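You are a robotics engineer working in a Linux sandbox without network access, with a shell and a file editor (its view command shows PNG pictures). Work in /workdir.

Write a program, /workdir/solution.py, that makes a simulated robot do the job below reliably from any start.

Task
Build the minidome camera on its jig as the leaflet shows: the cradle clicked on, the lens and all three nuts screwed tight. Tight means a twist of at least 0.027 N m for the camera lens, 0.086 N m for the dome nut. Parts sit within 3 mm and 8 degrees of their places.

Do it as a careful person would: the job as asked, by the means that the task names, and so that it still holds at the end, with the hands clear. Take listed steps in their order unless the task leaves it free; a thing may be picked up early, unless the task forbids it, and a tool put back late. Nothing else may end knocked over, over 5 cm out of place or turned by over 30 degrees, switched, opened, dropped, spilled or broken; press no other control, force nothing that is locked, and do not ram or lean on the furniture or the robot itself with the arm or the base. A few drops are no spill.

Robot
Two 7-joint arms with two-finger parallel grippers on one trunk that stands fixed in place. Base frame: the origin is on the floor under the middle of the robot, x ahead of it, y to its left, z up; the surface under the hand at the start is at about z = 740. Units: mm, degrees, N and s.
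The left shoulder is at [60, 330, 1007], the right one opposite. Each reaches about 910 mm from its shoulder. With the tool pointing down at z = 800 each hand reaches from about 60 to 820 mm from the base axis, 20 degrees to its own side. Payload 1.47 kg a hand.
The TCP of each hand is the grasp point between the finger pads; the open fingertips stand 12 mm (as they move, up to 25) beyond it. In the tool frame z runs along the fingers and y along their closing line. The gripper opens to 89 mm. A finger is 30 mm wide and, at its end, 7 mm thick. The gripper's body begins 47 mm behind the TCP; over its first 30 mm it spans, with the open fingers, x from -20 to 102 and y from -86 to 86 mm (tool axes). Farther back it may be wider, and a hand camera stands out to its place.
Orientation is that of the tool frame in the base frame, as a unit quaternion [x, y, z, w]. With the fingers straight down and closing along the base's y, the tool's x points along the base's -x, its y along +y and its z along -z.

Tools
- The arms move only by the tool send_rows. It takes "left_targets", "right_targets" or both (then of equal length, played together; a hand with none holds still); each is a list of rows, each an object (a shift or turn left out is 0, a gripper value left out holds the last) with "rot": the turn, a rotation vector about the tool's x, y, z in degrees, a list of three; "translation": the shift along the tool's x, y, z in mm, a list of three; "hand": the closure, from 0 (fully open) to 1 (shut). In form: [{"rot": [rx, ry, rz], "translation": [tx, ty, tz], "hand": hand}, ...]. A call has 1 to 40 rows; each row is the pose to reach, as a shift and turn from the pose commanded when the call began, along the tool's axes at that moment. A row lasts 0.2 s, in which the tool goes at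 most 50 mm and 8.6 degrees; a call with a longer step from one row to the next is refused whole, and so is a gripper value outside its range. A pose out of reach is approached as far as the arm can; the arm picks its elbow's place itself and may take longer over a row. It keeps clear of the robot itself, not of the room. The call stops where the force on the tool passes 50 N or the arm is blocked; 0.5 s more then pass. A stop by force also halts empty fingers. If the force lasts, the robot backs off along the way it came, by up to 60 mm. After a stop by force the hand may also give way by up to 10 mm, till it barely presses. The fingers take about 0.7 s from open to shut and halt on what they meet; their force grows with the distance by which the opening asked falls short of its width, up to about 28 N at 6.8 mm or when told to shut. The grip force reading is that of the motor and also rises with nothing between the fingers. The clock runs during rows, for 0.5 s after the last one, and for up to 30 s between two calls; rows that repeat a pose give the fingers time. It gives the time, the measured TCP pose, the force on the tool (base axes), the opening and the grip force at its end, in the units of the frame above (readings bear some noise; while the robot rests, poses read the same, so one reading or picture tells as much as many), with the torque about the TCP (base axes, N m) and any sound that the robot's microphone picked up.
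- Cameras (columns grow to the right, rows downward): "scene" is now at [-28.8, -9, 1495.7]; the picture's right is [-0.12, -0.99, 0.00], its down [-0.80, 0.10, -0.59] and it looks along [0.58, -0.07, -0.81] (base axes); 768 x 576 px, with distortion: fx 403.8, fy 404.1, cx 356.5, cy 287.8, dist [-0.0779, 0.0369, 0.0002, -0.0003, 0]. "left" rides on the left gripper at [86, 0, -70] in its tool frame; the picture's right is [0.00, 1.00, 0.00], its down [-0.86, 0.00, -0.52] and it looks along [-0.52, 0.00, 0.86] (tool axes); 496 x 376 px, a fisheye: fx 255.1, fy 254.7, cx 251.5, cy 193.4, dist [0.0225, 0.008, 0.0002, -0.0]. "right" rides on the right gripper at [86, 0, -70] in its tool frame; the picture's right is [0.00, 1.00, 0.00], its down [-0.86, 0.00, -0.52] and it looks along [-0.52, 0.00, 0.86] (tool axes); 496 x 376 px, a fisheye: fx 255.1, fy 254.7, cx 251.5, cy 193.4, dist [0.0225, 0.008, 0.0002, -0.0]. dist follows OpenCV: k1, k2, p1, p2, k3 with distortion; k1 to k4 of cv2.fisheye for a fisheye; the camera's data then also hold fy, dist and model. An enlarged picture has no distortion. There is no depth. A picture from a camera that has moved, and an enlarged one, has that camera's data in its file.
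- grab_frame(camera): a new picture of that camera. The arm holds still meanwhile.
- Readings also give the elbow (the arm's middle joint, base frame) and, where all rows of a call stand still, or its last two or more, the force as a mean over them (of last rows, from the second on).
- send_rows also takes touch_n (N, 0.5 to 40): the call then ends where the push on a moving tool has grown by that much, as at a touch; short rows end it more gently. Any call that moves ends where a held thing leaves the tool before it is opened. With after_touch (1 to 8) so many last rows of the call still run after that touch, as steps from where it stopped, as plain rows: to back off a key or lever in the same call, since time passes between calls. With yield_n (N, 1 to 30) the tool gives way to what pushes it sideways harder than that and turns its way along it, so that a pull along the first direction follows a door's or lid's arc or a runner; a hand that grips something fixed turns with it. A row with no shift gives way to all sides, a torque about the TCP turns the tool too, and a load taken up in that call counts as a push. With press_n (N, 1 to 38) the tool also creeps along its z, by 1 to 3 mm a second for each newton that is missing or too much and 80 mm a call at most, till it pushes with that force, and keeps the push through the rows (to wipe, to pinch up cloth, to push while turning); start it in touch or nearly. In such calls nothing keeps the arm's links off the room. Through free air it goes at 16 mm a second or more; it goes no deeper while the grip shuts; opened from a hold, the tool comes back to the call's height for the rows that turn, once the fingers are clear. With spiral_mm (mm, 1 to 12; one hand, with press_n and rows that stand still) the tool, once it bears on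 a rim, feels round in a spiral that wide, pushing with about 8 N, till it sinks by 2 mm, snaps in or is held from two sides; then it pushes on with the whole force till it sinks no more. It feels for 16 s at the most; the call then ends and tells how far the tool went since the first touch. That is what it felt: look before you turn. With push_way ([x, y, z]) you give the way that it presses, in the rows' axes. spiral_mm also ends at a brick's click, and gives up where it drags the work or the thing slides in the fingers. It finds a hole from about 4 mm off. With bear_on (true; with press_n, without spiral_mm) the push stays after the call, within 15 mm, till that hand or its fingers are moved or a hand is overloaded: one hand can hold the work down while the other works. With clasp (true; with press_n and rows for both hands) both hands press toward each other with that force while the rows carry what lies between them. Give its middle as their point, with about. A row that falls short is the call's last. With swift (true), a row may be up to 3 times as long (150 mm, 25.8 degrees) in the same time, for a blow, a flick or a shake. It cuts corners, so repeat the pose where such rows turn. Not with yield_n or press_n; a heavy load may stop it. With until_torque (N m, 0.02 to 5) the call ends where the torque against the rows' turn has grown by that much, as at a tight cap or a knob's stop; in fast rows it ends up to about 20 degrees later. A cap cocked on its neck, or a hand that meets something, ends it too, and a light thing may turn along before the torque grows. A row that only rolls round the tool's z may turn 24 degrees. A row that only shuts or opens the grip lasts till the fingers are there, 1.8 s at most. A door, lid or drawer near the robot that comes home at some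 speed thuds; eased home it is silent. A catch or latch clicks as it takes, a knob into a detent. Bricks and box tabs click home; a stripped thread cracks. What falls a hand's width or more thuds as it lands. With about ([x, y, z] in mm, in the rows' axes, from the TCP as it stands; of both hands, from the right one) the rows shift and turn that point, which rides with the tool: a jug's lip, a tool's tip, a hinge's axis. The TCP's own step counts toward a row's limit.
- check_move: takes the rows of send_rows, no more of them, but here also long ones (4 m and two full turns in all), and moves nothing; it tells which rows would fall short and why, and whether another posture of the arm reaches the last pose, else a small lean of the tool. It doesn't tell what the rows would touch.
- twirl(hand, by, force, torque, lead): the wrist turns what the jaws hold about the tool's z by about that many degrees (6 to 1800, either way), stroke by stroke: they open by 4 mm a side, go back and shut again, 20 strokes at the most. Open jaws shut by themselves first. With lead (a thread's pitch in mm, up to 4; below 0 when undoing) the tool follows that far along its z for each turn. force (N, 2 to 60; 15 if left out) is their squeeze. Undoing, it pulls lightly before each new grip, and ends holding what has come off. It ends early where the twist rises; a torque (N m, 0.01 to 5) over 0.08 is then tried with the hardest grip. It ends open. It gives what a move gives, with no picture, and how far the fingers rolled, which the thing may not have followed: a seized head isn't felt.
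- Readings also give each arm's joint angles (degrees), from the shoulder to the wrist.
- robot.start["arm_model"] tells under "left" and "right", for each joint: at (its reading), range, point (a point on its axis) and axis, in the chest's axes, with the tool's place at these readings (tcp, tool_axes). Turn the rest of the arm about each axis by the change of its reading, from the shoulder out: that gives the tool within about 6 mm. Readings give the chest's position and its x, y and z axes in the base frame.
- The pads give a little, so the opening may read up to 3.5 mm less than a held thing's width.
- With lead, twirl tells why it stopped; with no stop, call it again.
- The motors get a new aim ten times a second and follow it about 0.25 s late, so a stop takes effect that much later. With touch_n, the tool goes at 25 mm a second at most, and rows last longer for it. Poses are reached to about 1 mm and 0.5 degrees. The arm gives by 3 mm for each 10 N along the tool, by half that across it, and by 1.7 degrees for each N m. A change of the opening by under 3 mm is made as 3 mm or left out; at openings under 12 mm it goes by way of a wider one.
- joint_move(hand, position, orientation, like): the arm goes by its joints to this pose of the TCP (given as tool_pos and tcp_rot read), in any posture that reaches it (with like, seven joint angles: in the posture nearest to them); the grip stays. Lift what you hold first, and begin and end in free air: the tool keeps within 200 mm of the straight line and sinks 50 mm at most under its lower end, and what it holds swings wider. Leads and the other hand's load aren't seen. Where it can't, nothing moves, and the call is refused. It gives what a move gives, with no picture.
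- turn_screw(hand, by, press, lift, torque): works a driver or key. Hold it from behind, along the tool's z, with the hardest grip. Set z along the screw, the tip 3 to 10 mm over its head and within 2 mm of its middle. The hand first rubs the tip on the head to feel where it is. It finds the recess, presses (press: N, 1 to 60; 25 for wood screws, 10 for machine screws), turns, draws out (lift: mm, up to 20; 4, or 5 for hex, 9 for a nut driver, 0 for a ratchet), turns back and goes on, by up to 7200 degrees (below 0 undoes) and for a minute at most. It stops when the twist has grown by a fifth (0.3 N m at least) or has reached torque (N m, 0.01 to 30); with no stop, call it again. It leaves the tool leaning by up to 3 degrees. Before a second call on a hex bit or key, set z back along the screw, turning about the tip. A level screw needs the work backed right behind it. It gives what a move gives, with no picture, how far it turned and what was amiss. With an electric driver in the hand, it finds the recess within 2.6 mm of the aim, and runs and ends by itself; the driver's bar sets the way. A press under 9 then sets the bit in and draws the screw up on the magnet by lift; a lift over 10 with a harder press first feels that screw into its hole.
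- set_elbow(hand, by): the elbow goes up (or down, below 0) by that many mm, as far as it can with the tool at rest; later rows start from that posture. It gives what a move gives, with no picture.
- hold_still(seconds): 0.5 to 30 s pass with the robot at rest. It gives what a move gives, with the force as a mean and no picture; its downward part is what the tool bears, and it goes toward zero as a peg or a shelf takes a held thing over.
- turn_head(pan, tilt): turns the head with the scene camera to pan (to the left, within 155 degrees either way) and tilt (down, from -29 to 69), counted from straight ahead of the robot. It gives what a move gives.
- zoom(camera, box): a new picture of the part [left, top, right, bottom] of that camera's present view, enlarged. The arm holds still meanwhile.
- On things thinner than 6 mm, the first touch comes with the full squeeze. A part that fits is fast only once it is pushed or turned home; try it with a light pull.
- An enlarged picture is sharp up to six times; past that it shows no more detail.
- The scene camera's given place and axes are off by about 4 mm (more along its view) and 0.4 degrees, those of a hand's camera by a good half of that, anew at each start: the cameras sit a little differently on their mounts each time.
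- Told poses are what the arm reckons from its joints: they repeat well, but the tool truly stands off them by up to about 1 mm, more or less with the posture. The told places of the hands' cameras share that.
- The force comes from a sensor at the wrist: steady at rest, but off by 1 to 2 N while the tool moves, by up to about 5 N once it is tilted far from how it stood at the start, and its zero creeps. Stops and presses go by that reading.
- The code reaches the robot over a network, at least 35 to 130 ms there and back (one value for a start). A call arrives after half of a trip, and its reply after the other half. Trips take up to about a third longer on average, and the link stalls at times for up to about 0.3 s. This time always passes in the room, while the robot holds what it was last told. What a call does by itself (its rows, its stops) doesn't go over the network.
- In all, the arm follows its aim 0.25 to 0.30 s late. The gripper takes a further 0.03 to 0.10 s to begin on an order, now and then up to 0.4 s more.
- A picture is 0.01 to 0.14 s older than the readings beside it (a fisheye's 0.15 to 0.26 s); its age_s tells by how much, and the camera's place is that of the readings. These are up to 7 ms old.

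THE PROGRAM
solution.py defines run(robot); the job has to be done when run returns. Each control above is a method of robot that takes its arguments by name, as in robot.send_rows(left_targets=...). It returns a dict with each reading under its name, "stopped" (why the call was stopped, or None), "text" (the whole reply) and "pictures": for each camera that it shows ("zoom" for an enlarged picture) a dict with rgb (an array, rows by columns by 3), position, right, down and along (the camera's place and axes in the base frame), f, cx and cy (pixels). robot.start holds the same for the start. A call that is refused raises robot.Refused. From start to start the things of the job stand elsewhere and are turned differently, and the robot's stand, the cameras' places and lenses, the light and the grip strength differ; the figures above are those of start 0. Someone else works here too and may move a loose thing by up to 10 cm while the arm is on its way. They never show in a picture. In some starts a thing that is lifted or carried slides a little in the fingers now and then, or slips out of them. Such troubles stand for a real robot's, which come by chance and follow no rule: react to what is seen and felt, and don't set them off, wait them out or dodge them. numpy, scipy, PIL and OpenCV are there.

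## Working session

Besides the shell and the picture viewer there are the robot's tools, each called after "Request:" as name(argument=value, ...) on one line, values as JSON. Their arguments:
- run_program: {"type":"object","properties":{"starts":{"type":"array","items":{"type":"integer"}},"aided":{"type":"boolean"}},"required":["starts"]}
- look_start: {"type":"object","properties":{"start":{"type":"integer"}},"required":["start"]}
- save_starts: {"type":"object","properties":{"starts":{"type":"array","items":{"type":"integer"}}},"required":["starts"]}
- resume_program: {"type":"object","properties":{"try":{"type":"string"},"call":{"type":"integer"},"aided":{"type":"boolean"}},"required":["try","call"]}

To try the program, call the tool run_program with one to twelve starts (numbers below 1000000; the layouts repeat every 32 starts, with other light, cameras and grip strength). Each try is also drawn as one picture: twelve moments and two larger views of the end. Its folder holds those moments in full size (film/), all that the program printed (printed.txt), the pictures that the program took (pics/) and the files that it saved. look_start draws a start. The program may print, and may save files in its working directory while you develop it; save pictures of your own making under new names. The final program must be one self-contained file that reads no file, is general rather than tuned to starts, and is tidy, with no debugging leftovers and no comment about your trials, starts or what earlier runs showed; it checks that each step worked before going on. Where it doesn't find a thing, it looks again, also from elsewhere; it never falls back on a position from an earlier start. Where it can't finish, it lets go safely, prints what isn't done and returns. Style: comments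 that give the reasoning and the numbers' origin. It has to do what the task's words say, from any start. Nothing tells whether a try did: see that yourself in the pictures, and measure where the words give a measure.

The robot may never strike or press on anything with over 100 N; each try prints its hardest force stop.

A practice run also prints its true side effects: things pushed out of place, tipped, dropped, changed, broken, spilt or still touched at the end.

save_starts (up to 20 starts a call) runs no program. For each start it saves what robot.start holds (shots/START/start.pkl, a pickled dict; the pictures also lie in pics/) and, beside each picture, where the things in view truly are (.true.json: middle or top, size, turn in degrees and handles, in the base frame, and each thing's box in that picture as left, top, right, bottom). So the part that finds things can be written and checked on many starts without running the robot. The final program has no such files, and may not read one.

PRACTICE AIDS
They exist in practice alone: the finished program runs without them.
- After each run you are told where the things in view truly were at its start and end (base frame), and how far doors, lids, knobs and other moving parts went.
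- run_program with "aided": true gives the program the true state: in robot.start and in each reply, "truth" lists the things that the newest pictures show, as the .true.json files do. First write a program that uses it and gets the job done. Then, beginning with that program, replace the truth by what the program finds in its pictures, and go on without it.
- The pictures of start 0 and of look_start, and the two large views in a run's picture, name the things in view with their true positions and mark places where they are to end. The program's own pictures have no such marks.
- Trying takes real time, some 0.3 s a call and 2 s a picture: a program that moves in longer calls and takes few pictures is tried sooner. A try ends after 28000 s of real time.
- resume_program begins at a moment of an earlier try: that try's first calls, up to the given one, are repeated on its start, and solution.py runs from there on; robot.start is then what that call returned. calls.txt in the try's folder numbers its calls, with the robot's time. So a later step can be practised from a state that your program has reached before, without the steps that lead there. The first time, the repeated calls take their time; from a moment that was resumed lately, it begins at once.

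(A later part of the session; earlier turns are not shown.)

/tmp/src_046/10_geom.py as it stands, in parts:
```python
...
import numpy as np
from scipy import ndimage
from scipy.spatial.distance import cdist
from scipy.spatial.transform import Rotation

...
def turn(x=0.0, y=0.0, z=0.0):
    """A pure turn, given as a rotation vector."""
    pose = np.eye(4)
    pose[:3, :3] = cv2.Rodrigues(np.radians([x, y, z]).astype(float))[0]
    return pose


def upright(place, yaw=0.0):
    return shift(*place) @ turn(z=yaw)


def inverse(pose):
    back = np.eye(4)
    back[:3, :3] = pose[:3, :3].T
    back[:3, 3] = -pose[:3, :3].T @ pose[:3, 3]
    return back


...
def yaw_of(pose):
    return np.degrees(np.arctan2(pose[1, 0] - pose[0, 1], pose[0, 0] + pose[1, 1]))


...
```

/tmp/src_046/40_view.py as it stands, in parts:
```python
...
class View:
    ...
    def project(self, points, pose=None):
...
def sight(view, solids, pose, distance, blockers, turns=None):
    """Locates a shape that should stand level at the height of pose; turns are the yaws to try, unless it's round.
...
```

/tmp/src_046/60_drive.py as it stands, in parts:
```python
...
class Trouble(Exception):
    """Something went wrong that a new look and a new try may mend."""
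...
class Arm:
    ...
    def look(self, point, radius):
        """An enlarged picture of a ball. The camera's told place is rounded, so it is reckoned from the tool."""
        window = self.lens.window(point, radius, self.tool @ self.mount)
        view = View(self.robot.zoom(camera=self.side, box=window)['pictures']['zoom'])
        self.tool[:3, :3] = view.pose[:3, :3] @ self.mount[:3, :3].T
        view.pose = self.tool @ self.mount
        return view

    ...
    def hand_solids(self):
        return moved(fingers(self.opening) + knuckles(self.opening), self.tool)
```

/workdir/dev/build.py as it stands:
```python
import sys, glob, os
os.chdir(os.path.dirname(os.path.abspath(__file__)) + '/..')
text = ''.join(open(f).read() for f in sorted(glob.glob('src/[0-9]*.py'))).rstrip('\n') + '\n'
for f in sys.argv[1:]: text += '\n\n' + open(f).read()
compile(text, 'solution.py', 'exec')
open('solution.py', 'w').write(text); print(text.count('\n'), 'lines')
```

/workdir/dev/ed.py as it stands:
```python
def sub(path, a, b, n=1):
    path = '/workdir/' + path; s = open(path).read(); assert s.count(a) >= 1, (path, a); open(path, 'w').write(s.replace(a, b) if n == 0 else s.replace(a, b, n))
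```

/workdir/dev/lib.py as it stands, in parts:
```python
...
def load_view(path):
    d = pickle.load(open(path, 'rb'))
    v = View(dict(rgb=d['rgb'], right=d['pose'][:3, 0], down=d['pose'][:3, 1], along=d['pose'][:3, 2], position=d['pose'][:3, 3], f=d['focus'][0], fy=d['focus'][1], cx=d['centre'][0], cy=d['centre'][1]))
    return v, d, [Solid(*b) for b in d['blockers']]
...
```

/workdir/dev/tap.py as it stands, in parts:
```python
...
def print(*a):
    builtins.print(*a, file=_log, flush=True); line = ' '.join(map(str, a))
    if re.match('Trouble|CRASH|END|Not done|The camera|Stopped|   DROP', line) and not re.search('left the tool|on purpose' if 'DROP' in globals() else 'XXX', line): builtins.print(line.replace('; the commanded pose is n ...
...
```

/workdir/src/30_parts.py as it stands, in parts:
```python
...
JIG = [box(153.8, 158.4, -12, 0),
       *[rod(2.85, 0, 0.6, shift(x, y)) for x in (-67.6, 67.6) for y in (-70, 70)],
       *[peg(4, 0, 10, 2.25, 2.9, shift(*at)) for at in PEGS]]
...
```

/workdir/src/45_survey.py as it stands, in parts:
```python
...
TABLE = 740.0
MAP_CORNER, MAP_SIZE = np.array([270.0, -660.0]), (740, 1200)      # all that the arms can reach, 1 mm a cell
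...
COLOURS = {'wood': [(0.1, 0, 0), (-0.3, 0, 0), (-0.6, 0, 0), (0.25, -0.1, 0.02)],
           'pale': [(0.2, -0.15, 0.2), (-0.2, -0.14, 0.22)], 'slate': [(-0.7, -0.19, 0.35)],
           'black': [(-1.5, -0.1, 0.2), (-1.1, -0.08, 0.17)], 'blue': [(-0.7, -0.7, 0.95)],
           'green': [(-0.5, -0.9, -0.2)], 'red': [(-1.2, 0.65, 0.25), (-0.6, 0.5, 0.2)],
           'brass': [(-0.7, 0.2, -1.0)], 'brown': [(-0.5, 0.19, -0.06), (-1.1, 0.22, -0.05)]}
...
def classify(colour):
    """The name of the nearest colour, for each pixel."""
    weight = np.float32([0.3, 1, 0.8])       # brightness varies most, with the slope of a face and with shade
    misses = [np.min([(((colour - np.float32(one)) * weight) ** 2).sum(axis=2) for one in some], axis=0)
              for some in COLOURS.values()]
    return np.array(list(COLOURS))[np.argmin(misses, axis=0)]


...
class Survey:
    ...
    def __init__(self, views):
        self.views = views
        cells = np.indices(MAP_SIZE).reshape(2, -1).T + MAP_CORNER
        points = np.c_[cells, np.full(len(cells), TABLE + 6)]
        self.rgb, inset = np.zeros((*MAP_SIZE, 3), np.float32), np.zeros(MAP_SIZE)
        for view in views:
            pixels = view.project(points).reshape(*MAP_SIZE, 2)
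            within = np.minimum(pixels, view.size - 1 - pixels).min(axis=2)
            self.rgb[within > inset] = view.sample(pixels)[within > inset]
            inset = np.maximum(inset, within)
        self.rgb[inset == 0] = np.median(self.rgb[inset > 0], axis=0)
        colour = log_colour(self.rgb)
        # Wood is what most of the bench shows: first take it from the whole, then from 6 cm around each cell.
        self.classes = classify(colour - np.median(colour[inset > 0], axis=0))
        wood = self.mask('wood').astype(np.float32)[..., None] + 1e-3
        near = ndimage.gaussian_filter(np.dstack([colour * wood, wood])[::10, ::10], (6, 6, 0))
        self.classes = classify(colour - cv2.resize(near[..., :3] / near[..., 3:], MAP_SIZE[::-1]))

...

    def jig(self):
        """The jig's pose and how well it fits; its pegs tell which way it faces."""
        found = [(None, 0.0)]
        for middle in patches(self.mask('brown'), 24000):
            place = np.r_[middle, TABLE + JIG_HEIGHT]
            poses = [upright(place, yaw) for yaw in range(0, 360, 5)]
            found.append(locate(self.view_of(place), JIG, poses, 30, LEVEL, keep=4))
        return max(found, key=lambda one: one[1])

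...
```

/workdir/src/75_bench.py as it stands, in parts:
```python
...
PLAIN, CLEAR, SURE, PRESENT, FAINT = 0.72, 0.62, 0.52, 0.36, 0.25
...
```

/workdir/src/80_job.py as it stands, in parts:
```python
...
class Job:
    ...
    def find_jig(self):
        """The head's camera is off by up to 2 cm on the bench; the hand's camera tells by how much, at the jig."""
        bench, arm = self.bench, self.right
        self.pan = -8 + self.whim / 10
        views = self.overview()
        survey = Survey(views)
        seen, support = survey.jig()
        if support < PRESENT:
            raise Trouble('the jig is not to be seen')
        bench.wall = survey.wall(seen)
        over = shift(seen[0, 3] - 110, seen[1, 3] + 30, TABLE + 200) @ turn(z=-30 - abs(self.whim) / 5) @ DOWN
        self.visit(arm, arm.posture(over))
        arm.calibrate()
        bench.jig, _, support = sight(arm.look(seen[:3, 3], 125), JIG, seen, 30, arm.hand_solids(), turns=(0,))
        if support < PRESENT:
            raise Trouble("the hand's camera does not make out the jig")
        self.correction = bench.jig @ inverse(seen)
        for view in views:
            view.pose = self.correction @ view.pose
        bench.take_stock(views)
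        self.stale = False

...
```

View /workdir/pics/a.png

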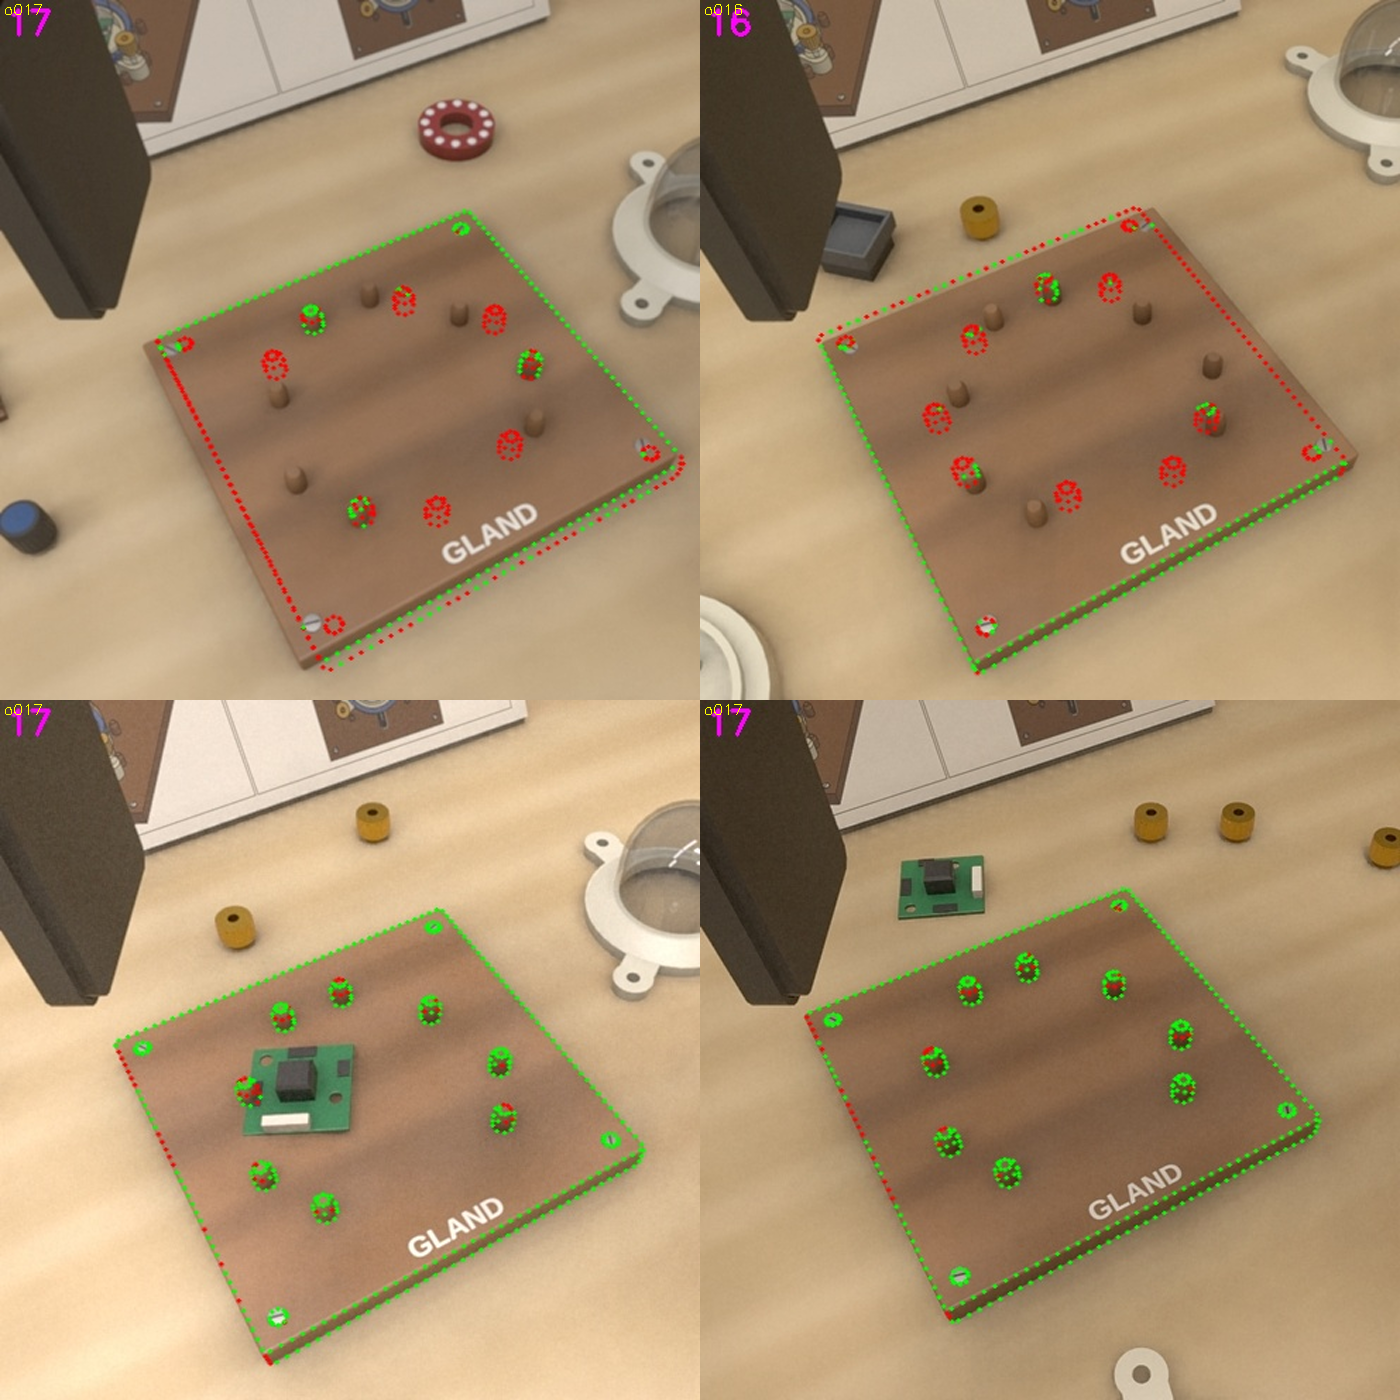

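```bash
cd /workdir; cat /tmp/t_odd.py | head -40; cat dev/lib.py; grep -h -m1 "sight .* jig" runs/04[0-9]_*/log.txt | awk '{print $NF}' | sort | uniq -c | tr '\n' ';'; grep -n "^PRESENT\|^STRAY" src/*
```

```text
__file__='/workdir/dev/lib.py'
exec(open('/workdir/dev/lib.py').read())
from PIL import Image
def views_at(run, n):
    out=[]
    for k in range(n+1,n+9):
        d=json.load(open('runs/%s/pics/%03d_zoom.json'%(run,k))); d['rgb']=np.array(Image.open('runs/%s/pics/%03d_zoom.png'%(run,k)).convert('RGB')); out.append(View(d))
    return out
for run,n,kind in (('046_start33',184,COVER),('046_start39',187,BOARD),('046_start33',116,NUT)):
    v=views_at(run,6); b=Bench(-480); b.jig=Survey(v).jig()[0]; b.take_stock(v)
    b.take_stock(views_at(run,n))
    print(run,[(t.kind.name.split()[-1],t.sure) for t in b.loose],[t.pose[:2,3] for t in b.oddities(kind)])
import glob, pickle, os, time, json
from scipy.optimize import least_squares
_here = os.path.dirname(os.path.abspath(__file__))
for _f in sorted(glob.glob(_here + '/../src/[0-9]*.py')): exec(compile(open(_f).read(), _f, 'exec'))
np.set_printoptions(precision=2, suppress=True, linewidth=170)
def draw(view, items, k=1):
    im = cv2.resize(view.rgb[:, :, ::-1], None, fx=k, fy=k, interpolation=cv2.INTER_CUBIC)
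    for solids, pose, blockers in items:
        t = Trace(view, solids, pose, blockers)
        if not len(t.points): continue
        t.match(pose, 1.5)
        for p, w, o in zip(t.pixels, t.weight, t.offset):
            cv2.circle(im, tuple(np.round(((p + .5) * k - .5) * 16).astype(int)), 14, (0, 255, 0) if w > 0 and abs(o) < 1.2 else (0, 0, 255), -1, cv2.LINE_AA, 4)
    return im
def mosaic(ims, cols, out):
    H = max(i.shape[0] for i in ims); W = max(i.shape[1] for i in ims)
    M = np.zeros((H * ((len(ims) + cols - 1) // cols), W * cols, 3), np.uint8)
    for k, im in enumerate(ims): M[k // cols * H:k // cols * H + im.shape[0], k % cols * W:k % cols * W + im.shape[1]] = im
    cv2.imwrite(out, M)
def load_view(path):
    d = pickle.load(open(path, 'rb'))
    v = View(dict(rgb=d['rgb'], right=d['pose'][:3, 0], down=d['pose'][:3, 1], along=d['pose'][:3, 2], position=d['pose'][:3, 3], f=d['focus'][0], fy=d['focus'][1], cx=d['centre'][0], cy=d['centre'][1]))
    return v, d, [Solid(*b) for b in d['blockers']]
SHAPES = {(k.name.split()[-1] if k is not INFRARED else 'ir'): k.solids for k in ORDER}; SHAPES['jig'] = JIG
KK = {(k.name.split()[-1] if k is not INFRARED else 'ir'): k for k in ORDER}
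def things_in(blockers):
    """recovers the known things from recorded blockers"""
    out = []
    for s in blockers:
        for k in set(ORDER):
            f = k.solids[1 if k is CRADLE else 2 if k is BLOCK else 0]
            if f.profile.shape == s.profile.shape and np.allclose(f.profile, s.profile, atol=0.9) and np.allclose(f.core, s.core): out.append(Thing(k, s.at @ inverse(f.at)))
    return out
def alike_in(blockers, kind):
    b = Bench(0); b.built = things_in(blockers); return b.alike(Thing(kind, b.built[-1].pose if b.built else np.eye(4)))
_TINT = {}
def tint_of(case):
    run = case.split('/')[0]
    if run not in _TINT:
        fs = sorted(glob.glob('/workdir/runs/%s/v*.pkl' % run)); ds = [pickle.load(open(f, 'rb')) for f in fs[:40]]
        _TINT[run] = np.median([np.median(log_colour(d['rgb'].astype(np.float32)), axis=(0, 1))[1:] for d in ds if d['at'][2, 3] < 745 and d['name'] != 'jig'] or [[0.18, -0.35]], axis=0)
    return _TINT[run]
def new_rests(rests):
    rests = np.array(rests, float)
    return rests[:2] if len(rests) == 4 and rests[2] == 760 else np.r_[740, np.arange(752, rests[-1] + 5, 12)] if len(rests) > 2 and rests[2] == 760 else rests
      1 0.51;      1 0.53;      1 0.55;      2 0.80;      2 0.81;      1 0.82;      1 0.85;      1 0.86;      5 0.87;      7 0.88;      5 0.89;      5 0.90;      3 0.91;      2 0.92;      2 0.94;      3 0.95;src/75_bench.py:8:STRAY = 6.0       # mm; each arm, in each posture, sees things up to half that far from where they are
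```

```bash
cd /workdir; cat src/75_bench*
```

```text
# ---------------------------------------------------------------- what is known of the bench

FREE = [3, 3, 3, 5, 5, 5]       # spread for fitting a thing that may lie askew
# Shares of a shape's edges that agree with a picture: about 0.8 where the part is, 0.5 for a black part between
# the black fingers, and under 0.3 where there is no such part.
# Tried every way up, a shape can reach 0.55 on other things.
PLAIN, CLEAR, SURE, PRESENT, FAINT = 0.72, 0.62, 0.52, 0.36, 0.25
STRAY = 6.0       # mm; each arm, in each posture, sees things up to half that far from where they are


class Hunt:
    """The search for a part in one picture, in any attitude. The stencil of its colour, if there is one, leads it."""

    def __init__(self, view, kind, solids, blockers, stencil):
        self.view, self.kind, self.solids, self.blockers, self.stencil = view, kind, solids, blockers, stencil

    def lying(self, place, yaws, leans, heights):
        """Poses along the line of sight to a place, with the lowest point at each height, leaning every way."""
        poses = []
        for yaw, lean in itertools.product(yaws, leans):
            for heading in range(0, 360, 360 if lean in (0, 180) else 45 if lean < 25 else 15 if len(yaws) < 5 else 45):
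                pose = turn(z=heading) @ turn(y=lean) @ turn(z=yaw - heading * (lean < 25))
                pose = shift(*place) @ pose @ shift(z=-self.kind.height / 2)
                lowest = carry(pose, self.kind.points)[:, 2].min()
                poses += [slid(self.view, pose, place, height - lowest) for height in heights]
        return poses

    def credit(self, pose, by_colour=True):
        """How far to believe a fit, up to 1. A few edges agree anywhere, so a pose that is much hidden counts for less.

        So does one that would stick in other things, or lacks the part's colour; as faces seen at a slant mirror the
        wood, two thirds of it will do. A lens or nut that stands on its head looks like an upright one sunk in the
        bench by 4 mm, twice what the camera may misjudge.
        """
        view, kind = self.view, self.kind
        points, filling = carry(pose, outline(kind.solids)), carry(pose, kind.filling)
        pixels = view.project(filling)
        seen = in_sight(filling, view.eye, self.blockers) & view.shows(pixels)
        factors = [2 * seen.mean(), 1.1 - 2 * inside_any(self.blockers, points).mean()]
        if kind.thread:
            factors.append(1 - (TABLE - 2 - points[:, 2].min()) / 6)
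        seen[BLACK_BITS.get(kind, [])] = False
        if self.stencil and by_colour and seen.any():
            factors.append(max(1.5 * self.stencil.sample(pixels[None, seen]).mean(), 0.6))
        return np.clip(factors, 0, 1).prod()

    def best(self, place, distance, *attitudes):
        """The best fit within distance of a place: its pose and the share of its edges that agree, times its credit."""
        view, solids, blockers = self.view, self.solids, self.blockers
        starts = search(self.stencil or view, solids, self.lying(place, *attitudes), distance, keep=10)
        if starts:      # off its place a shape is seen at another angle, so it is laid out anew where it seems to be
            place = carry(starts[0], [0, 0, self.kind.height / 2])
            starts += search(view, solids, self.lying(place, *attitudes), min(distance, 6), blockers, keep=14)
        pose, share = self.choose(starts)
        middle = shift(z=self.kind.height / 2)
        twists = list(itertools.product((0, 9, -9), (0, 9, -9), (0, 9, -9) if self.kind.period else (0,)))
        while FAINT < share < PLAIN:      # a fit mends a few degrees at most, so the attitudes next to it are tried
            poses = [pose @ middle @ turn(*twist) @ inverse(middle) for twist in twists]
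            other, agreeing = self.choose(search(view, solids, poses, 4, blockers, keep=5))
            if agreeing < share + 0.02:
                break
            pose, share = other, agreeing
        return pose, share

    def choose(self, starts):
        """The best of the fits from some poses; of two that agree about as well, the one with more edges."""
        view, solids, blockers = self.view, self.solids, self.blockers
        fits = [fit(view, solids, start, FREE, blockers) for start in starts]
        return max([(pose, share * self.credit(pose)) for pose, share in fits], default=(None, 0.0),
                   key=lambda found: found[1] * len(Trace(view, solids, found[0], blockers).points) ** 0.2)


class Thing:
    """One part, and what is believed of it."""

    def __init__(self, kind, pose, sure=True, level=True):
        self.kind, self.pose = kind, pose
        self.sure = sure        # it has been made out clearly
        self.level = level      # its height and lean are known from what bears it, not from a picture
        self.bias = 0.0         # how much too high the hand's camera sees it
        self.held = None        # its pose in the tool frame, while it is in a hand
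        self.haven = None       # where it can be put down if it does not go in
        self.free_turn = kind.thread.free if kind.thread else 0
        self.twist = 0.0        # what it bore when it was last tightened

    def solids(self):
        return moved(self.kind.solids, self.pose)

    def shapes(self):
        """How it may look now, in its own frame: the fingers squash the hood by some per cent."""
        if self.kind is not HOOD or self.held is None:
            return [self.kind.solids]
        return [moved(HOOD.solids, inverse(self.held) @ np.diag([1, squash, 1, 1]) @ self.held)
                for squash in np.arange(1, 0.92, -0.015)]

    def middle(self):
        return carry(self.pose, [0, 0, self.kind.height / 2])

    def tolerance(self):
        """Differences in height and lean that one picture plainly tells; the larger the part, the finer."""
        if self.kind.radius > 35:
            return (0.9, 1.0) if self.held is not None else (2.0, 1.5)
        return 2.5, 4.0

    def observe(self, view, distance, blockers, rests=(), stencil=None):
        """Puts the pose right from a picture, and returns whether the part is there, within distance.

        The believed height and lean are kept unless the picture plainly says otherwise. Where the shape fits poorly,
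        it is tried leaning; a loose part is tried every way up, at all the heights where it may rest.
        """
        kind, loose = self.kind, len(rests) > 0
        turns = (-6, -3, 0, 3, 6) if kind.period else None
        pose, found, support, solids = max(((*sight(view, solids, self.pose, distance, blockers, turns), solids)
                                            for solids in self.shapes()), key=lambda sighting: sighting[2])
        hunt = Hunt(view, kind, solids, blockers, stencil)
        free, share = fit(view, solids, found, FREE, blockers)
        if loose:
            support, share = support * hunt.credit(found, not self.sure), share * hunt.credit(free, not self.sure)
        slight = np.degrees(np.arcsin(np.minimum(np.array([3, 7, 14]) / (2 * kind.radius), 0.4)))     # an edge lifted
        any_yaw, some_yaws = (np.arange(0, kind.period or 1, step) for step in (10, 30))
        # Upside down comes last: a bare underside has few edges, and the outline of an upright part may match them.
        attitudes = ((any_yaw, [0]), (None, slight), TOPPLED.get(kind, ([0], [75, 90])), (some_yaws, [30, 45, 60]),
                     (any_yaw, [180]))
        # Among many heights the likeliest two, the bench and the jig, would be lost; they get a round of their own.
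        for heights, (yaws, leans) in itertools.product((rests[:2] if loose else [pose[2, 3]], rests[2:]), attitudes):
            if share < PLAIN and len(heights) and (loose or yaws is None):
                if yaws is None:
                    yaws = [yaw_of(pose), yaw_of(free)] if kind.period and loose else [yaw_of(pose)]
                other, agreeing = hunt.best(self.middle(), distance + 4, yaws, leans, heights)
                if agreeing > max(share + 0.06, (SURE if stencil else CLEAR) * loose):
                    free, share = other, agreeing
        height, lean = self.tolerance()
        differs = abs(free[2, 3] - self.bias - pose[2, 3]) > height or lean_of(inverse(pose) @ free) > lean
        askew = share > support - 0.03 and (differs or not self.level)
        if (share if askew else support) < (SURE if loose else PRESENT):
            return False
        if not askew:
            self.pose = pose
            self.bias = np.clip(found[2, 3] - pose[2, 3], -2, 2) if loose else self.bias
            return True
        # A part that seems to hover over the bench or the jig, or to be sunk in, in truth lies on it.
        short = TABLE + np.array([0, JIG_HEIGHT]) - carry(free, kind.points)[:, 2].min()
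        rise = min(short, key=abs) if loose and np.abs(short).min() < 4 else -self.bias
        spin = yaw_of(inverse(self.pose) @ free)
        self.pose = slid(view, free, carry(free, [0, 0, kind.height / 2]), rise) @ turn(z=kind.showing(spin) - spin)
        self.level = loose and abs(short[0]) < 4 and lean_of(free) < lean
        if self.level:
            self.pose = upright([*self.pose[:2, 3], TABLE], yaw_of(self.pose))
        return True


class Bench:
    """The jig, the side wall, the fixtures, and the parts: loose ones and those built in."""

    def __init__(self, wall):
        self.jig, self.wall, self.fixtures = None, wall, []
        self.loose, self.built = [], []
        self.leads = {}         # for a kind of part, where one was when something last went wrong
        self.barred = []        # poses at which the fingers met something, or missed a part
        self.survey = self.known = self.tall = None
        self.settled = None     # map cells where, at the first look, there was something other than wood or a part

    def take_stock(self, views):
        """Finds the parts that are still to be built in, in pictures from the head.

        Kinds whose patches look alike are told apart by their edges, the most telling shapes first. What fits
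        clearly is dealt out first; a part that lies askew fits poorly and gets what is left.
        """
        self.survey = survey = Survey(views)
        self.wall, self.known = survey.wall(self.jig), survey.cover(JIG, self.jig)
        self.tall = wider_than(survey.clutter(self.known), 120, 8)
        self.loose, wanted = [], list(ORDER[len(self.built):])
        taken = self.taken(survey, strict=self.settled is not None)
        sightings = {kind: survey.sightings(kind, taken, self.jig) for kind in PATCHES if kind in wanted}
        for needed in (SURE, FAINT):
            for kind, seen in sightings.items():
                for pose, support in seen:
                    if kind in wanted and support > needed and not taken[cell(pose[:2, 3])]:
                        suspect = kind in self.leads and norm(gap(self.leads[kind], pose)[:2]) < 15
                        self.loose.append(Thing(kind, pose, sure=support > SURE and not suspect))
                        wanted.remove(kind)
                        taken |= survey.cover(kind.bulk, pose)
        if self.settled is None:
            self.settled = ndimage.distance_transform_edt(~survey.clutter(self.taken(survey) | self.known)) < 5
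        self.map_fixtures()

    def taken(self, survey, strict=False):
        """The cells of a survey that are accounted for or beyond the wall; if strict, the settled ones too."""
        covers = [survey.cover(thing.kind.bulk, thing.pose) for thing in self.loose + self.built if thing.sure]
        beyond = np.indices(MAP_SIZE)[1] + MAP_CORNER[1] < self.wall + 8
        return np.any([self.tall, beyond, *covers, *[self.settled] * strict], axis=0)

    def map_fixtures(self):
        """All else that is not bare wood is a fixture.

        One picture gives no heights. Cables and stands are low, cartons and devices are a hand high,
        and anything as wide as the leaflet rises to its height a little behind its foot.
        """
        for thing in self.loose + self.built:
            self.known |= self.survey.cover(thing.kind.bulk, thing.pose)
        low = self.survey.clutter(self.known)
        bulky = wider_than(low, 50, 14) & ~self.known
        behind = ndimage.distance_transform_edt(self.tall) > 45
        self.fixtures = [(height, ndimage.distance_transform_edt(~mask))
                         for height, mask in ((13, low), (90, bulky), (270, behind)) if mask.any()]

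    def hints(self, kind, survey):
        """The likeliest places for a missing part: new patches of its colour, then old ones of about its shape."""
        new = survey.sightings(kind, self.taken(survey, strict=True), self.jig)
        old = survey.sightings(kind, self.taken(survey) | ~self.settled, self.jig)
        return [Thing(kind, pose, sure=False) for pose, _ in new[:5] + [one for one in old[:2] if one[1] > FAINT]]

    def oddities(self, kind):
        """Whatever else is new on the bench: a part that stands on its edge shows little of its colour."""
        new = self.survey.clutter(self.taken(self.survey, strict=True) | self.survey.cover(JIG, self.jig))
        return [Thing(kind, shift(*middle, TABLE), sure=False, level=False)
                for middle in patches(new, PATCHES[kind][1], least=0.1)[:3]]

    def space(self, without=None, lenience=0.0):
        if self.survey is None:
            # Until the bench has been looked over, keep 14 cm above it and short of whatever stands at its back.
            return Space(self.wall, [box(2000, 3000, 0, TABLE + 140), box(400, 3000, 0, 1100, shift(1020))])
        things = [thing for thing in self.loose + self.built if thing is not without]
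        solids = [solid for thing in things for solid in moved(thing.kind.bulk, thing.pose)]
        return Space(self.wall, solids + moved(JIG, self.jig), self.fixtures, lenience, self.barred)

    def free_spots(self, arm, radius, without=None):
        """Places on the bare bench that the arm reaches with ease and that have room all round."""
        spots = np.array([(x, y, TABLE + 6, 0) for x in range(380, 680, 20) for y in range(-300, 320, 20)], float)
        spots = spots[np.linalg.norm(spots[:, :2] - arm.chain.shoulder[:2], axis=1) < 640]
        spots = spots[spots[:, 1] > self.wall + 200]
        room = self.space(without).room(spots, table=False) - radius
        chosen = []
        for k in np.argsort(-room):
            if room[k] > min(45, room.max() - 5) and all(norm(spots[k, :2] - spot) > 55 for spot in chosen):
                chosen.append(spots[k, :2])
        return chosen

    def near(self, place, without):
        return [thing for thing in self.loose + self.built
                if thing.sure and thing is not without and norm(thing.pose[:2, 3] - place[:2]) < 120]

    def blockers(self, place, without=None):
        """The shapes near a place that may hide what lies there."""
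        return [solid for thing in self.near(place, without) for solid in thing.solids()]

    def alike(self, thing):
        """Points all through the other parts, where they share a colour with this one."""
        colours, points = set(PATCHES[thing.kind][0]), np.zeros((0, 3))
        for other in self.near(thing.middle(), thing):
            if colours & set(PATCHES[other.kind][0]):
                points = np.r_[points, carry(other.pose, other.kind.filling)]
            elif 'black' in colours and other.kind in BLACK_BITS:
                points = np.r_[points, carry(other.pose, other.kind.filling[BLACK_BITS[other.kind]])]
        return points

    def rests(self, thing):
        """The heights at which a loose part may have come to lie: on the bench, on the jig, or on the work."""
        near = norm(gap(self.jig, thing.pose)[:2]) < 110
        top = max([TABLE, *[part.pose[2, 3] + part.kind.height for part in self.built if near]])
        return np.r_[TABLE, np.arange(TABLE + JIG_HEIGHT, max(top, TABLE + JIG_HEIGHT) + 7, 12)]

    def in_the_way(self):
        """Loose parts within the base's outline (63 mm from its middle), or high enough to meet the hand near it."""
        def crowds(thing):
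            points = carry(inverse(self.jig @ NEST) @ thing.pose, thing.kind.points)
            return np.any(np.hypot(*points[:, :2].T) < np.where(points[:, 2] > 33, 90, 66))
        return [thing for thing in self.loose if crowds(thing)]

    def way_out(self, thing):
        """The direction and distance that take a small part 3 mm clear of the bare jig's pegs."""
        if not self.built and thing.kind.radius < 35:
            hull = cv2.convexHull(carry(thing.pose, thing.kind.points)[:, :2].astype(np.float32))
            pegs, ways = carry(self.jig, [(*at, 0) for at in PEGS])[:, :2], polar(1, np.arange(0, 360, 15)).T
            for distance in range(40):
                depths = [max(cv2.pointPolygonTest(hull, tuple(at - distance * way), True) for at in pegs)
                          for way in ways]
                if min(depths) < -7:
                    return ways[np.argmin(depths)], distance
        return np.zeros(2), 0

    def under(self, kind):
        return next(thing for thing in self.built if thing.kind is SITS_ON[kind])

    def receiver(self, thing):
        """The shape that takes a part: its solids, its pose, what may hide it, and the turns to try in sighting it."""
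        if thing.kind is BASE:
            return JIG, self.jig, self.blockers(thing.middle()), None
        under = self.under(thing.kind)
        if thing.kind is NUT:
            return CLOSED, under.pose, thing.solids() + moved(DOME, under.pose), (0,)
        return under.kind.solids, under.pose, self.blockers(under.middle(), under), (0,) if under.kind.period else None

    def seat_of(self, kind):
        """The pose that a part of this kind has when it is home."""
        if kind is BASE:
            return self.jig @ NEST
        under = self.under(kind)
        yaw = yaw_of((under if under.kind.period else self.built[0]).pose)
        seat = upright([*under.pose[:2, 3], self.jig[2, 3] + kind.seat], yaw)
        if kind is NUT:
            return seat @ radial(STUD_CIRCLE, THIRDS[sum(thing.kind is NUT for thing in self.built)])
        return seat

    def is_home(self, thing):
        """Whether this is the part that is due, and has gone in; a few mm beside its seat, it would lie higher."""
        kind = thing.kind
        if kind is not ORDER[len(self.built)]:
            return False
        off = inverse(self.seat_of(kind)) @ thing.pose
        height, lean = thing.tolerance()
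        return (norm(off[:2, 3]) < 4.5 and abs(off[2, 3] - kind.proud) < height and lean_of(off) < lean
                and abs(kind.showing(yaw_of(off))) < 8)

    def build_in(self, thing):
        kind, seat = thing.kind, self.seat_of(thing.kind)
        turned = kind.showing(yaw_of(thing.pose) - yaw_of(seat))
        thing.pose = upright([*thing.pose[:2, 3], seat[2, 3] + kind.proud], yaw_of(seat) + turned)
        thing.level = True
        self.loose.remove(thing)
        self.built.append(thing)
        self.barred.clear()
```

```bash
cd /workdir; for f in runs/0[2-4][0-9]_*/log.txt; do l=$(grep -m1 "sight .* jig" $f); v=$(echo $l | awk '{print $NF}'); if [ -n "$v" ] && python3 -c "import sys; sys.exit(0 if float('$v')<0.8 else 1)"; then echo $f $l; fi; done
cat > /tmp/t_jig.py <<'E'
__file__='/workdir/dev/lib.py'
exec(open('/workdir/dev/lib.py').read())
for f in sorted(glob.glob('runs/04[789]_*/v01?_jig.pkl')):
    v,d,bl=load_view(f); t=time.time()
    out=[sight(v,JIG,d['before']@turn(z=q),30,bl,turns=(0,)) for q in (0,90,180,270)]
    print(f[5:16], round(yaw_of(d['before'])), ['%.2f'%o[2] for o in out], '%.1fs'%(time.time()-t))
E
python3 /tmp/t_jig.py
```

```text
runs/044_start45/log.txt sight 16 jig [ 647.6 -141.53 752. ] moved [-21.74 2.8 0.08] rise -1.95 sup 0.53
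runs/049_start65/log.txt sight 17 jig [647.59 -42.16 752. ] moved [-19.98 -8.25 0.44] rise -2.09 sup 0.51
runs/049_start66/log.txt sight 16 jig [653.25 -35.41 752. ] moved [-12.6 6.05 0.17] rise -0.51 sup 0.55
047_start0/ 0 ['0.92', '0.58', '0.70', '0.58'] 2.0s
047_start10 0 ['0.90', '0.53', '0.60', '0.53'] 2.0s
047_start11 0 ['0.88', '0.47', '0.65', '0.51'] 2.0s
047_start12 0 ['0.82', '0.51', '0.63', '0.52'] 1.9s
047_start13 0 ['0.88', '0.49', '0.67', '0.53'] 1.9s
047_start15 0 ['0.90', '0.59', '0.70', '0.59'] 1.9s
047_start8/ 0 ['0.92', '0.55', '0.70', '0.54'] 1.9s
047_start9/ 0 ['0.87', '0.53', '0.64', '0.54'] 1.9s
048_start13 0 ['0.90', '0.50', '0.68', '0.55'] 1.9s
048_start15 0 ['0.90', '0.59', '0.70', '0.59'] 1.9s
048_start40 0 ['0.80', '0.52', '0.60', '0.52'] 1.9s
048_start47 0 ['0.88', '0.59', '0.61', '0.59'] 1.9s
049_start65 -90 ['0.51', '0.87', '0.50', '0.65'] 1.9s
049_start66 90 ['0.55', '0.43', '0.53', '0.90'] 2.0s
049_start67 0 ['0.81', '0.52', '0.61', '0.52'] 2.0s
049_start68 0 ['0.89', '0.59', '0.64', '0.57'] 2.0s
049_start69 0 ['0.90', '0.60', '0.66', '0.59'] 2.0s
049_start70 0 ['0.89', '0.52', '0.71', '0.53'] 2.0s
049_start71 0 ['0.86', '0.51', '0.60', '0.51'] 2.0s
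049_start72 0 ['0.91', '0.53', '0.67', '0.53'] 2.0s
049_start74 0 ['0.87', '0.56', '0.67', '0.56'] 2.0s
049_start76 0 ['0.87', '0.52', '0.69', '0.52'] 2.0s
049_start77 0 ['0.94', '0.58', '0.67', '0.59'] 2.0s
049_start78 0 ['0.95', '0.53', '0.71', '0.56'] 2.0s
```

```bash
cd /workdir; cp -r src /tmp/src_049; cat > /tmp/e1.py <<'E'
exec(open('dev/ed.py').read())
sub('src/45_survey.py', '''    def jig(self):
        """The jig's pose and how well it fits; its pegs tell which way it faces."""''', '''    def jig(self, yaws):
        """The jig's pose, at one of these yaws, and how well it fits."""''')
sub('src/45_survey.py', "poses = [upright(place, yaw) for yaw in range(0, 360, 5)]", "poses = [upright(place, yaw) for yaw in yaws]")
sub('src/80_job.py', "seen, support = survey.jig()", "seen, support = survey.jig(range(0, 360, 5))")
sub('src/80_job.py', '''        bench.jig, _, support = sight(arm.look(seen[:3, 3], 125), JIG, seen, 30, arm.hand_solids(), turns=(0,))
        if support < PRESENT:
            raise Trouble("the hand's camera does not make out the jig")
        self.correction = bench.jig @ inverse(seen)
''', '''        # The jig is nearly square. Only its pegs tell which way it faces, and they are too small for the head.
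        view = arm.look(seen[:3, 3], 125)
        bench.jig, _, support = max((sight(view, JIG, seen @ turn(z=quarter), 30, arm.hand_solids(), turns=(0,))
                                     for quarter in (0, 90, 180, 270)), key=lambda sighting: sighting[2])
        if support < CLEAR:
            raise Trouble("the hand's camera does not make out the jig")
        self.correction = bench.jig @ inverse(survey.jig([yaw_of(bench.jig)])[0]) @ self.correction
''')
E
ls src; python3 /tmp/e1.py; grep -n "correction" src/*; grep -v -E "^ +[0-9]+ +[0-9]+s " runs/044_start45/log.txt | cut -c1-200 | grep -E "plan|Trouble|END" | head
```

```text
10_geom.py
20_solid.py
30_parts.py
40_view.py
45_survey.py
50_arm.py
60_drive.py
70_plan.py
75_bench.py
78_strokes.py
80_job.py
src/80_job.py:14:        self.correction = np.eye(4)       # from where the head's camera sees things to where they are
src/80_job.py:78:            view.pose = self.correction @ view.pose
src/80_job.py:100:        self.correction = bench.jig @ inverse(survey.jig([yaw_of(bench.jig)])[0]) @ self.correction
src/80_job.py:102:            view.pose = self.correction @ view.pose
   plan right tilt 0 0.1s yaw -107 -> -90 goal [ 647.6  -139.18  752.  ] [ 29.   2.  -0. 134.  -0.  44. -44.] 
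   plan left tilt 8 0.1s yaw 120 -> 90 goal [ 648.21 -138.37  764.  ] [ 22.  49.   1.  61.   5.  63. -40.] 
Trouble: stopped in row 4 (left hand): the held thing left the tool; the commanded pose is now the measured one
   plan left tilt 8 0.1s yaw 75 -> 90 goal [ 648.21 -138.37  764.  ] [ 17.  54.   1.  51.   7.  74. -89.] 
Trouble: stopped in row 10 (left hand): the held thing left the tool; the commanded pose is now the measured one
   plan right tilt 0 0.1s yaw -90 -> -90 goal [560.  60. 740.] [ 35.  54.  -2.  51. -13.  86. -55.] 
   plan left tilt 0 0.1s yaw -120 -> -120 goal [560.  60. 740.] [23. 56.  4. 51. 17. 65. 79.] 
   plan right tilt 0 0.1s yaw -45 -> -90 goal [ 648.21 -138.37  764.  ] [ 38.  46.  -0.  66.  -0.  68. -97.] 
   plan left tilt 0 0.0s yaw 112 -> 112 goal [560.  60. 740.] [ 17.  31.   0.  91.  -0.  58. -51.] 
   plan right tilt 0 0.2s yaw 112 -> -91 goal [ 648.34 -139.13  764.  ] [ 38.  37.  -0.  81.  -0.  62. 106.] 
```

```bash
cd /workdir; python3 - <<'E'
exec(open('dev/ed.py').read())
sub('src/45_survey.py', '''        cells = np.indices(MAP_SIZE).reshape(2, -1).T + MAP_CORNER
        points = np.c_[cells, np.full(len(cells), TABLE + 6)]
        self.rgb, inset = np.zeros((*MAP_SIZE, 3), np.float32), np.zeros(MAP_SIZE)
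        for view in views:
            pixels = view.project(points).reshape(*MAP_SIZE, 2)
            within = np.minimum(pixels, view.size - 1 - pixels).min(axis=2)
''', '''        blocks = np.array(MAP_SIZE) // 4      # only the middle of each 4 x 4 cells is projected, which saves memory
        middles = 4 * np.indices(blocks).reshape(2, -1).T + 1.5 + MAP_CORNER
        points = np.c_[middles, np.full(len(middles), TABLE + 6)]
        self.rgb, inset = np.zeros((*MAP_SIZE, 3), np.float32), np.zeros(MAP_SIZE, np.float32)
        for view in views:
            pixels = cv2.resize(np.float32(view.project(points)).reshape(*blocks, 2), MAP_SIZE[::-1])
            within = np.minimum(pixels, np.float32(view.size - 1) - pixels).min(axis=2)
''')
E
python3 /tmp/t_mem.py
```

```text
import 103 MB peak; 99 now
views 170 MB peak; 170 now
(576, 768, 3)
survey 344 MB peak; 300 now
[666.38 -30.13 752.  ] -0.4296442827625536 0.5014756841735406 2.29095458984375
jig 344 MB peak; 301 now
[666.38 -30.13 752.  ] -0.4296442827625536 0.5014756841735406
stock 8.9s 383 MB peak; 339 now
views 383 MB peak; 339 now
(576, 768, 3)
survey 484 MB peak; 431 now
[665.85 -41.46 752.  ] 90.04870393253199 0.5065800726256096 2.224695920944214
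jig 484 MB peak; 431 now
[664.57 -37.49 752.  ] -0.009270640173367222 0.51779411419452
stock 8.8s 484 MB peak; 425 now
views 484 MB peak; 425 now
(576, 768, 3)
survey 486 MB peak; 442 now
[659.82 -94.33 752.  ] -0.2258842782854408 0.5462807646328148 2.1840014457702637
jig 486 MB peak; 442 now
[659.82 -94.33 752.  ] -0.2258842782854408 0.5462807646328148
stock 8.4s 486 MB peak; 442 now
```

```bash
cd /workdir; head -30 src/10_geom.py; python3 - <<'E'
exec(open('dev/ed.py').read())
sub('src/45_survey.py', '''    misses = [np.min([(((colour - np.float32(one)) * weight) ** 2).sum(axis=2) for one in some], axis=0)
              for some in COLOURS.values()]
    return np.array(list(COLOURS))[np.argmin(misses, axis=0)]
''', '''    names, samples = zip(*[(name, one) for name, some in COLOURS.items() for one in some])
    nearest, _ = vq(np.float32(colour).reshape(-1, 3) * weight, np.float32(samples) * weight, check_finite=False)
    return np.array(names)[nearest.reshape(colour.shape[:2])]
''')
sub('src/10_geom.py', "from scipy import ndimage\n", "from scipy import ndimage\nfrom scipy.cluster.vq import vq\n")
E
python3 /tmp/t_mem.py
```

```text
import contextlib
import copy
import itertools
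from collections import namedtuple

import cv2
import numpy as np
from scipy import ndimage
from scipy.spatial.distance import cdist
from scipy.spatial.transform import Rotation


# ---------------------------------------------------------------- poses (4 x 4 matrices, mm and degrees)

def shift(x=0.0, y=0.0, z=0.0):
    pose = np.eye(4)
    pose[:3, 3] = x, y, z
    return pose


def turn(x=0.0, y=0.0, z=0.0):
    """A pure turn, given as a rotation vector."""
    pose = np.eye(4)
    pose[:3, :3] = cv2.Rodrigues(np.radians([x, y, z]).astype(float))[0]
    return pose


def upright(place, yaw=0.0):
    return shift(*place) @ turn(z=yaw)

import 104 MB peak; 100 now
views 171 MB peak; 171 now
(576, 768, 3)
survey 267 MB peak; 213 now
[666.38 -30.13 752.  ] -0.4296442827625536 0.5014756841735406 2.2185966968536377
jig 267 MB peak; 215 now
[666.38 -30.13 752.  ] -0.4296442827625536 0.5014756841735406
stock 8.4s 293 MB peak; 293 now
views 308 MB peak; 308 now
(576, 768, 3)
survey 398 MB peak; 371 now
[665.85 -41.46 752.  ] 90.04870393253199 0.5065800726256096 2.2988338470458984
jig 398 MB peak; 371 now
[664.57 -37.49 752.  ] -0.009270640173367222 0.51779411419452
stock 8.6s 398 MB peak; 366 now
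views 398 MB peak; 366 now
(576, 768, 3)
survey 403 MB peak; 403 now
[659.82 -94.33 752.  ] -0.2258842782854408 0.5462807646328148 2.3004696369171143
jig 403 MB peak; 403 now
[659.82 -94.33 752.  ] -0.2258842782854408 0.5462807646328148
stock 8.4s 403 MB peak; 403 now
```

```bash
cd /workdir; cat dev/tail_fast.py; python3 dev/build.py dev/tap.py dev/tail_fast.py
```

```text
KEEP = True
NOSCREW = True
2342 lines
```

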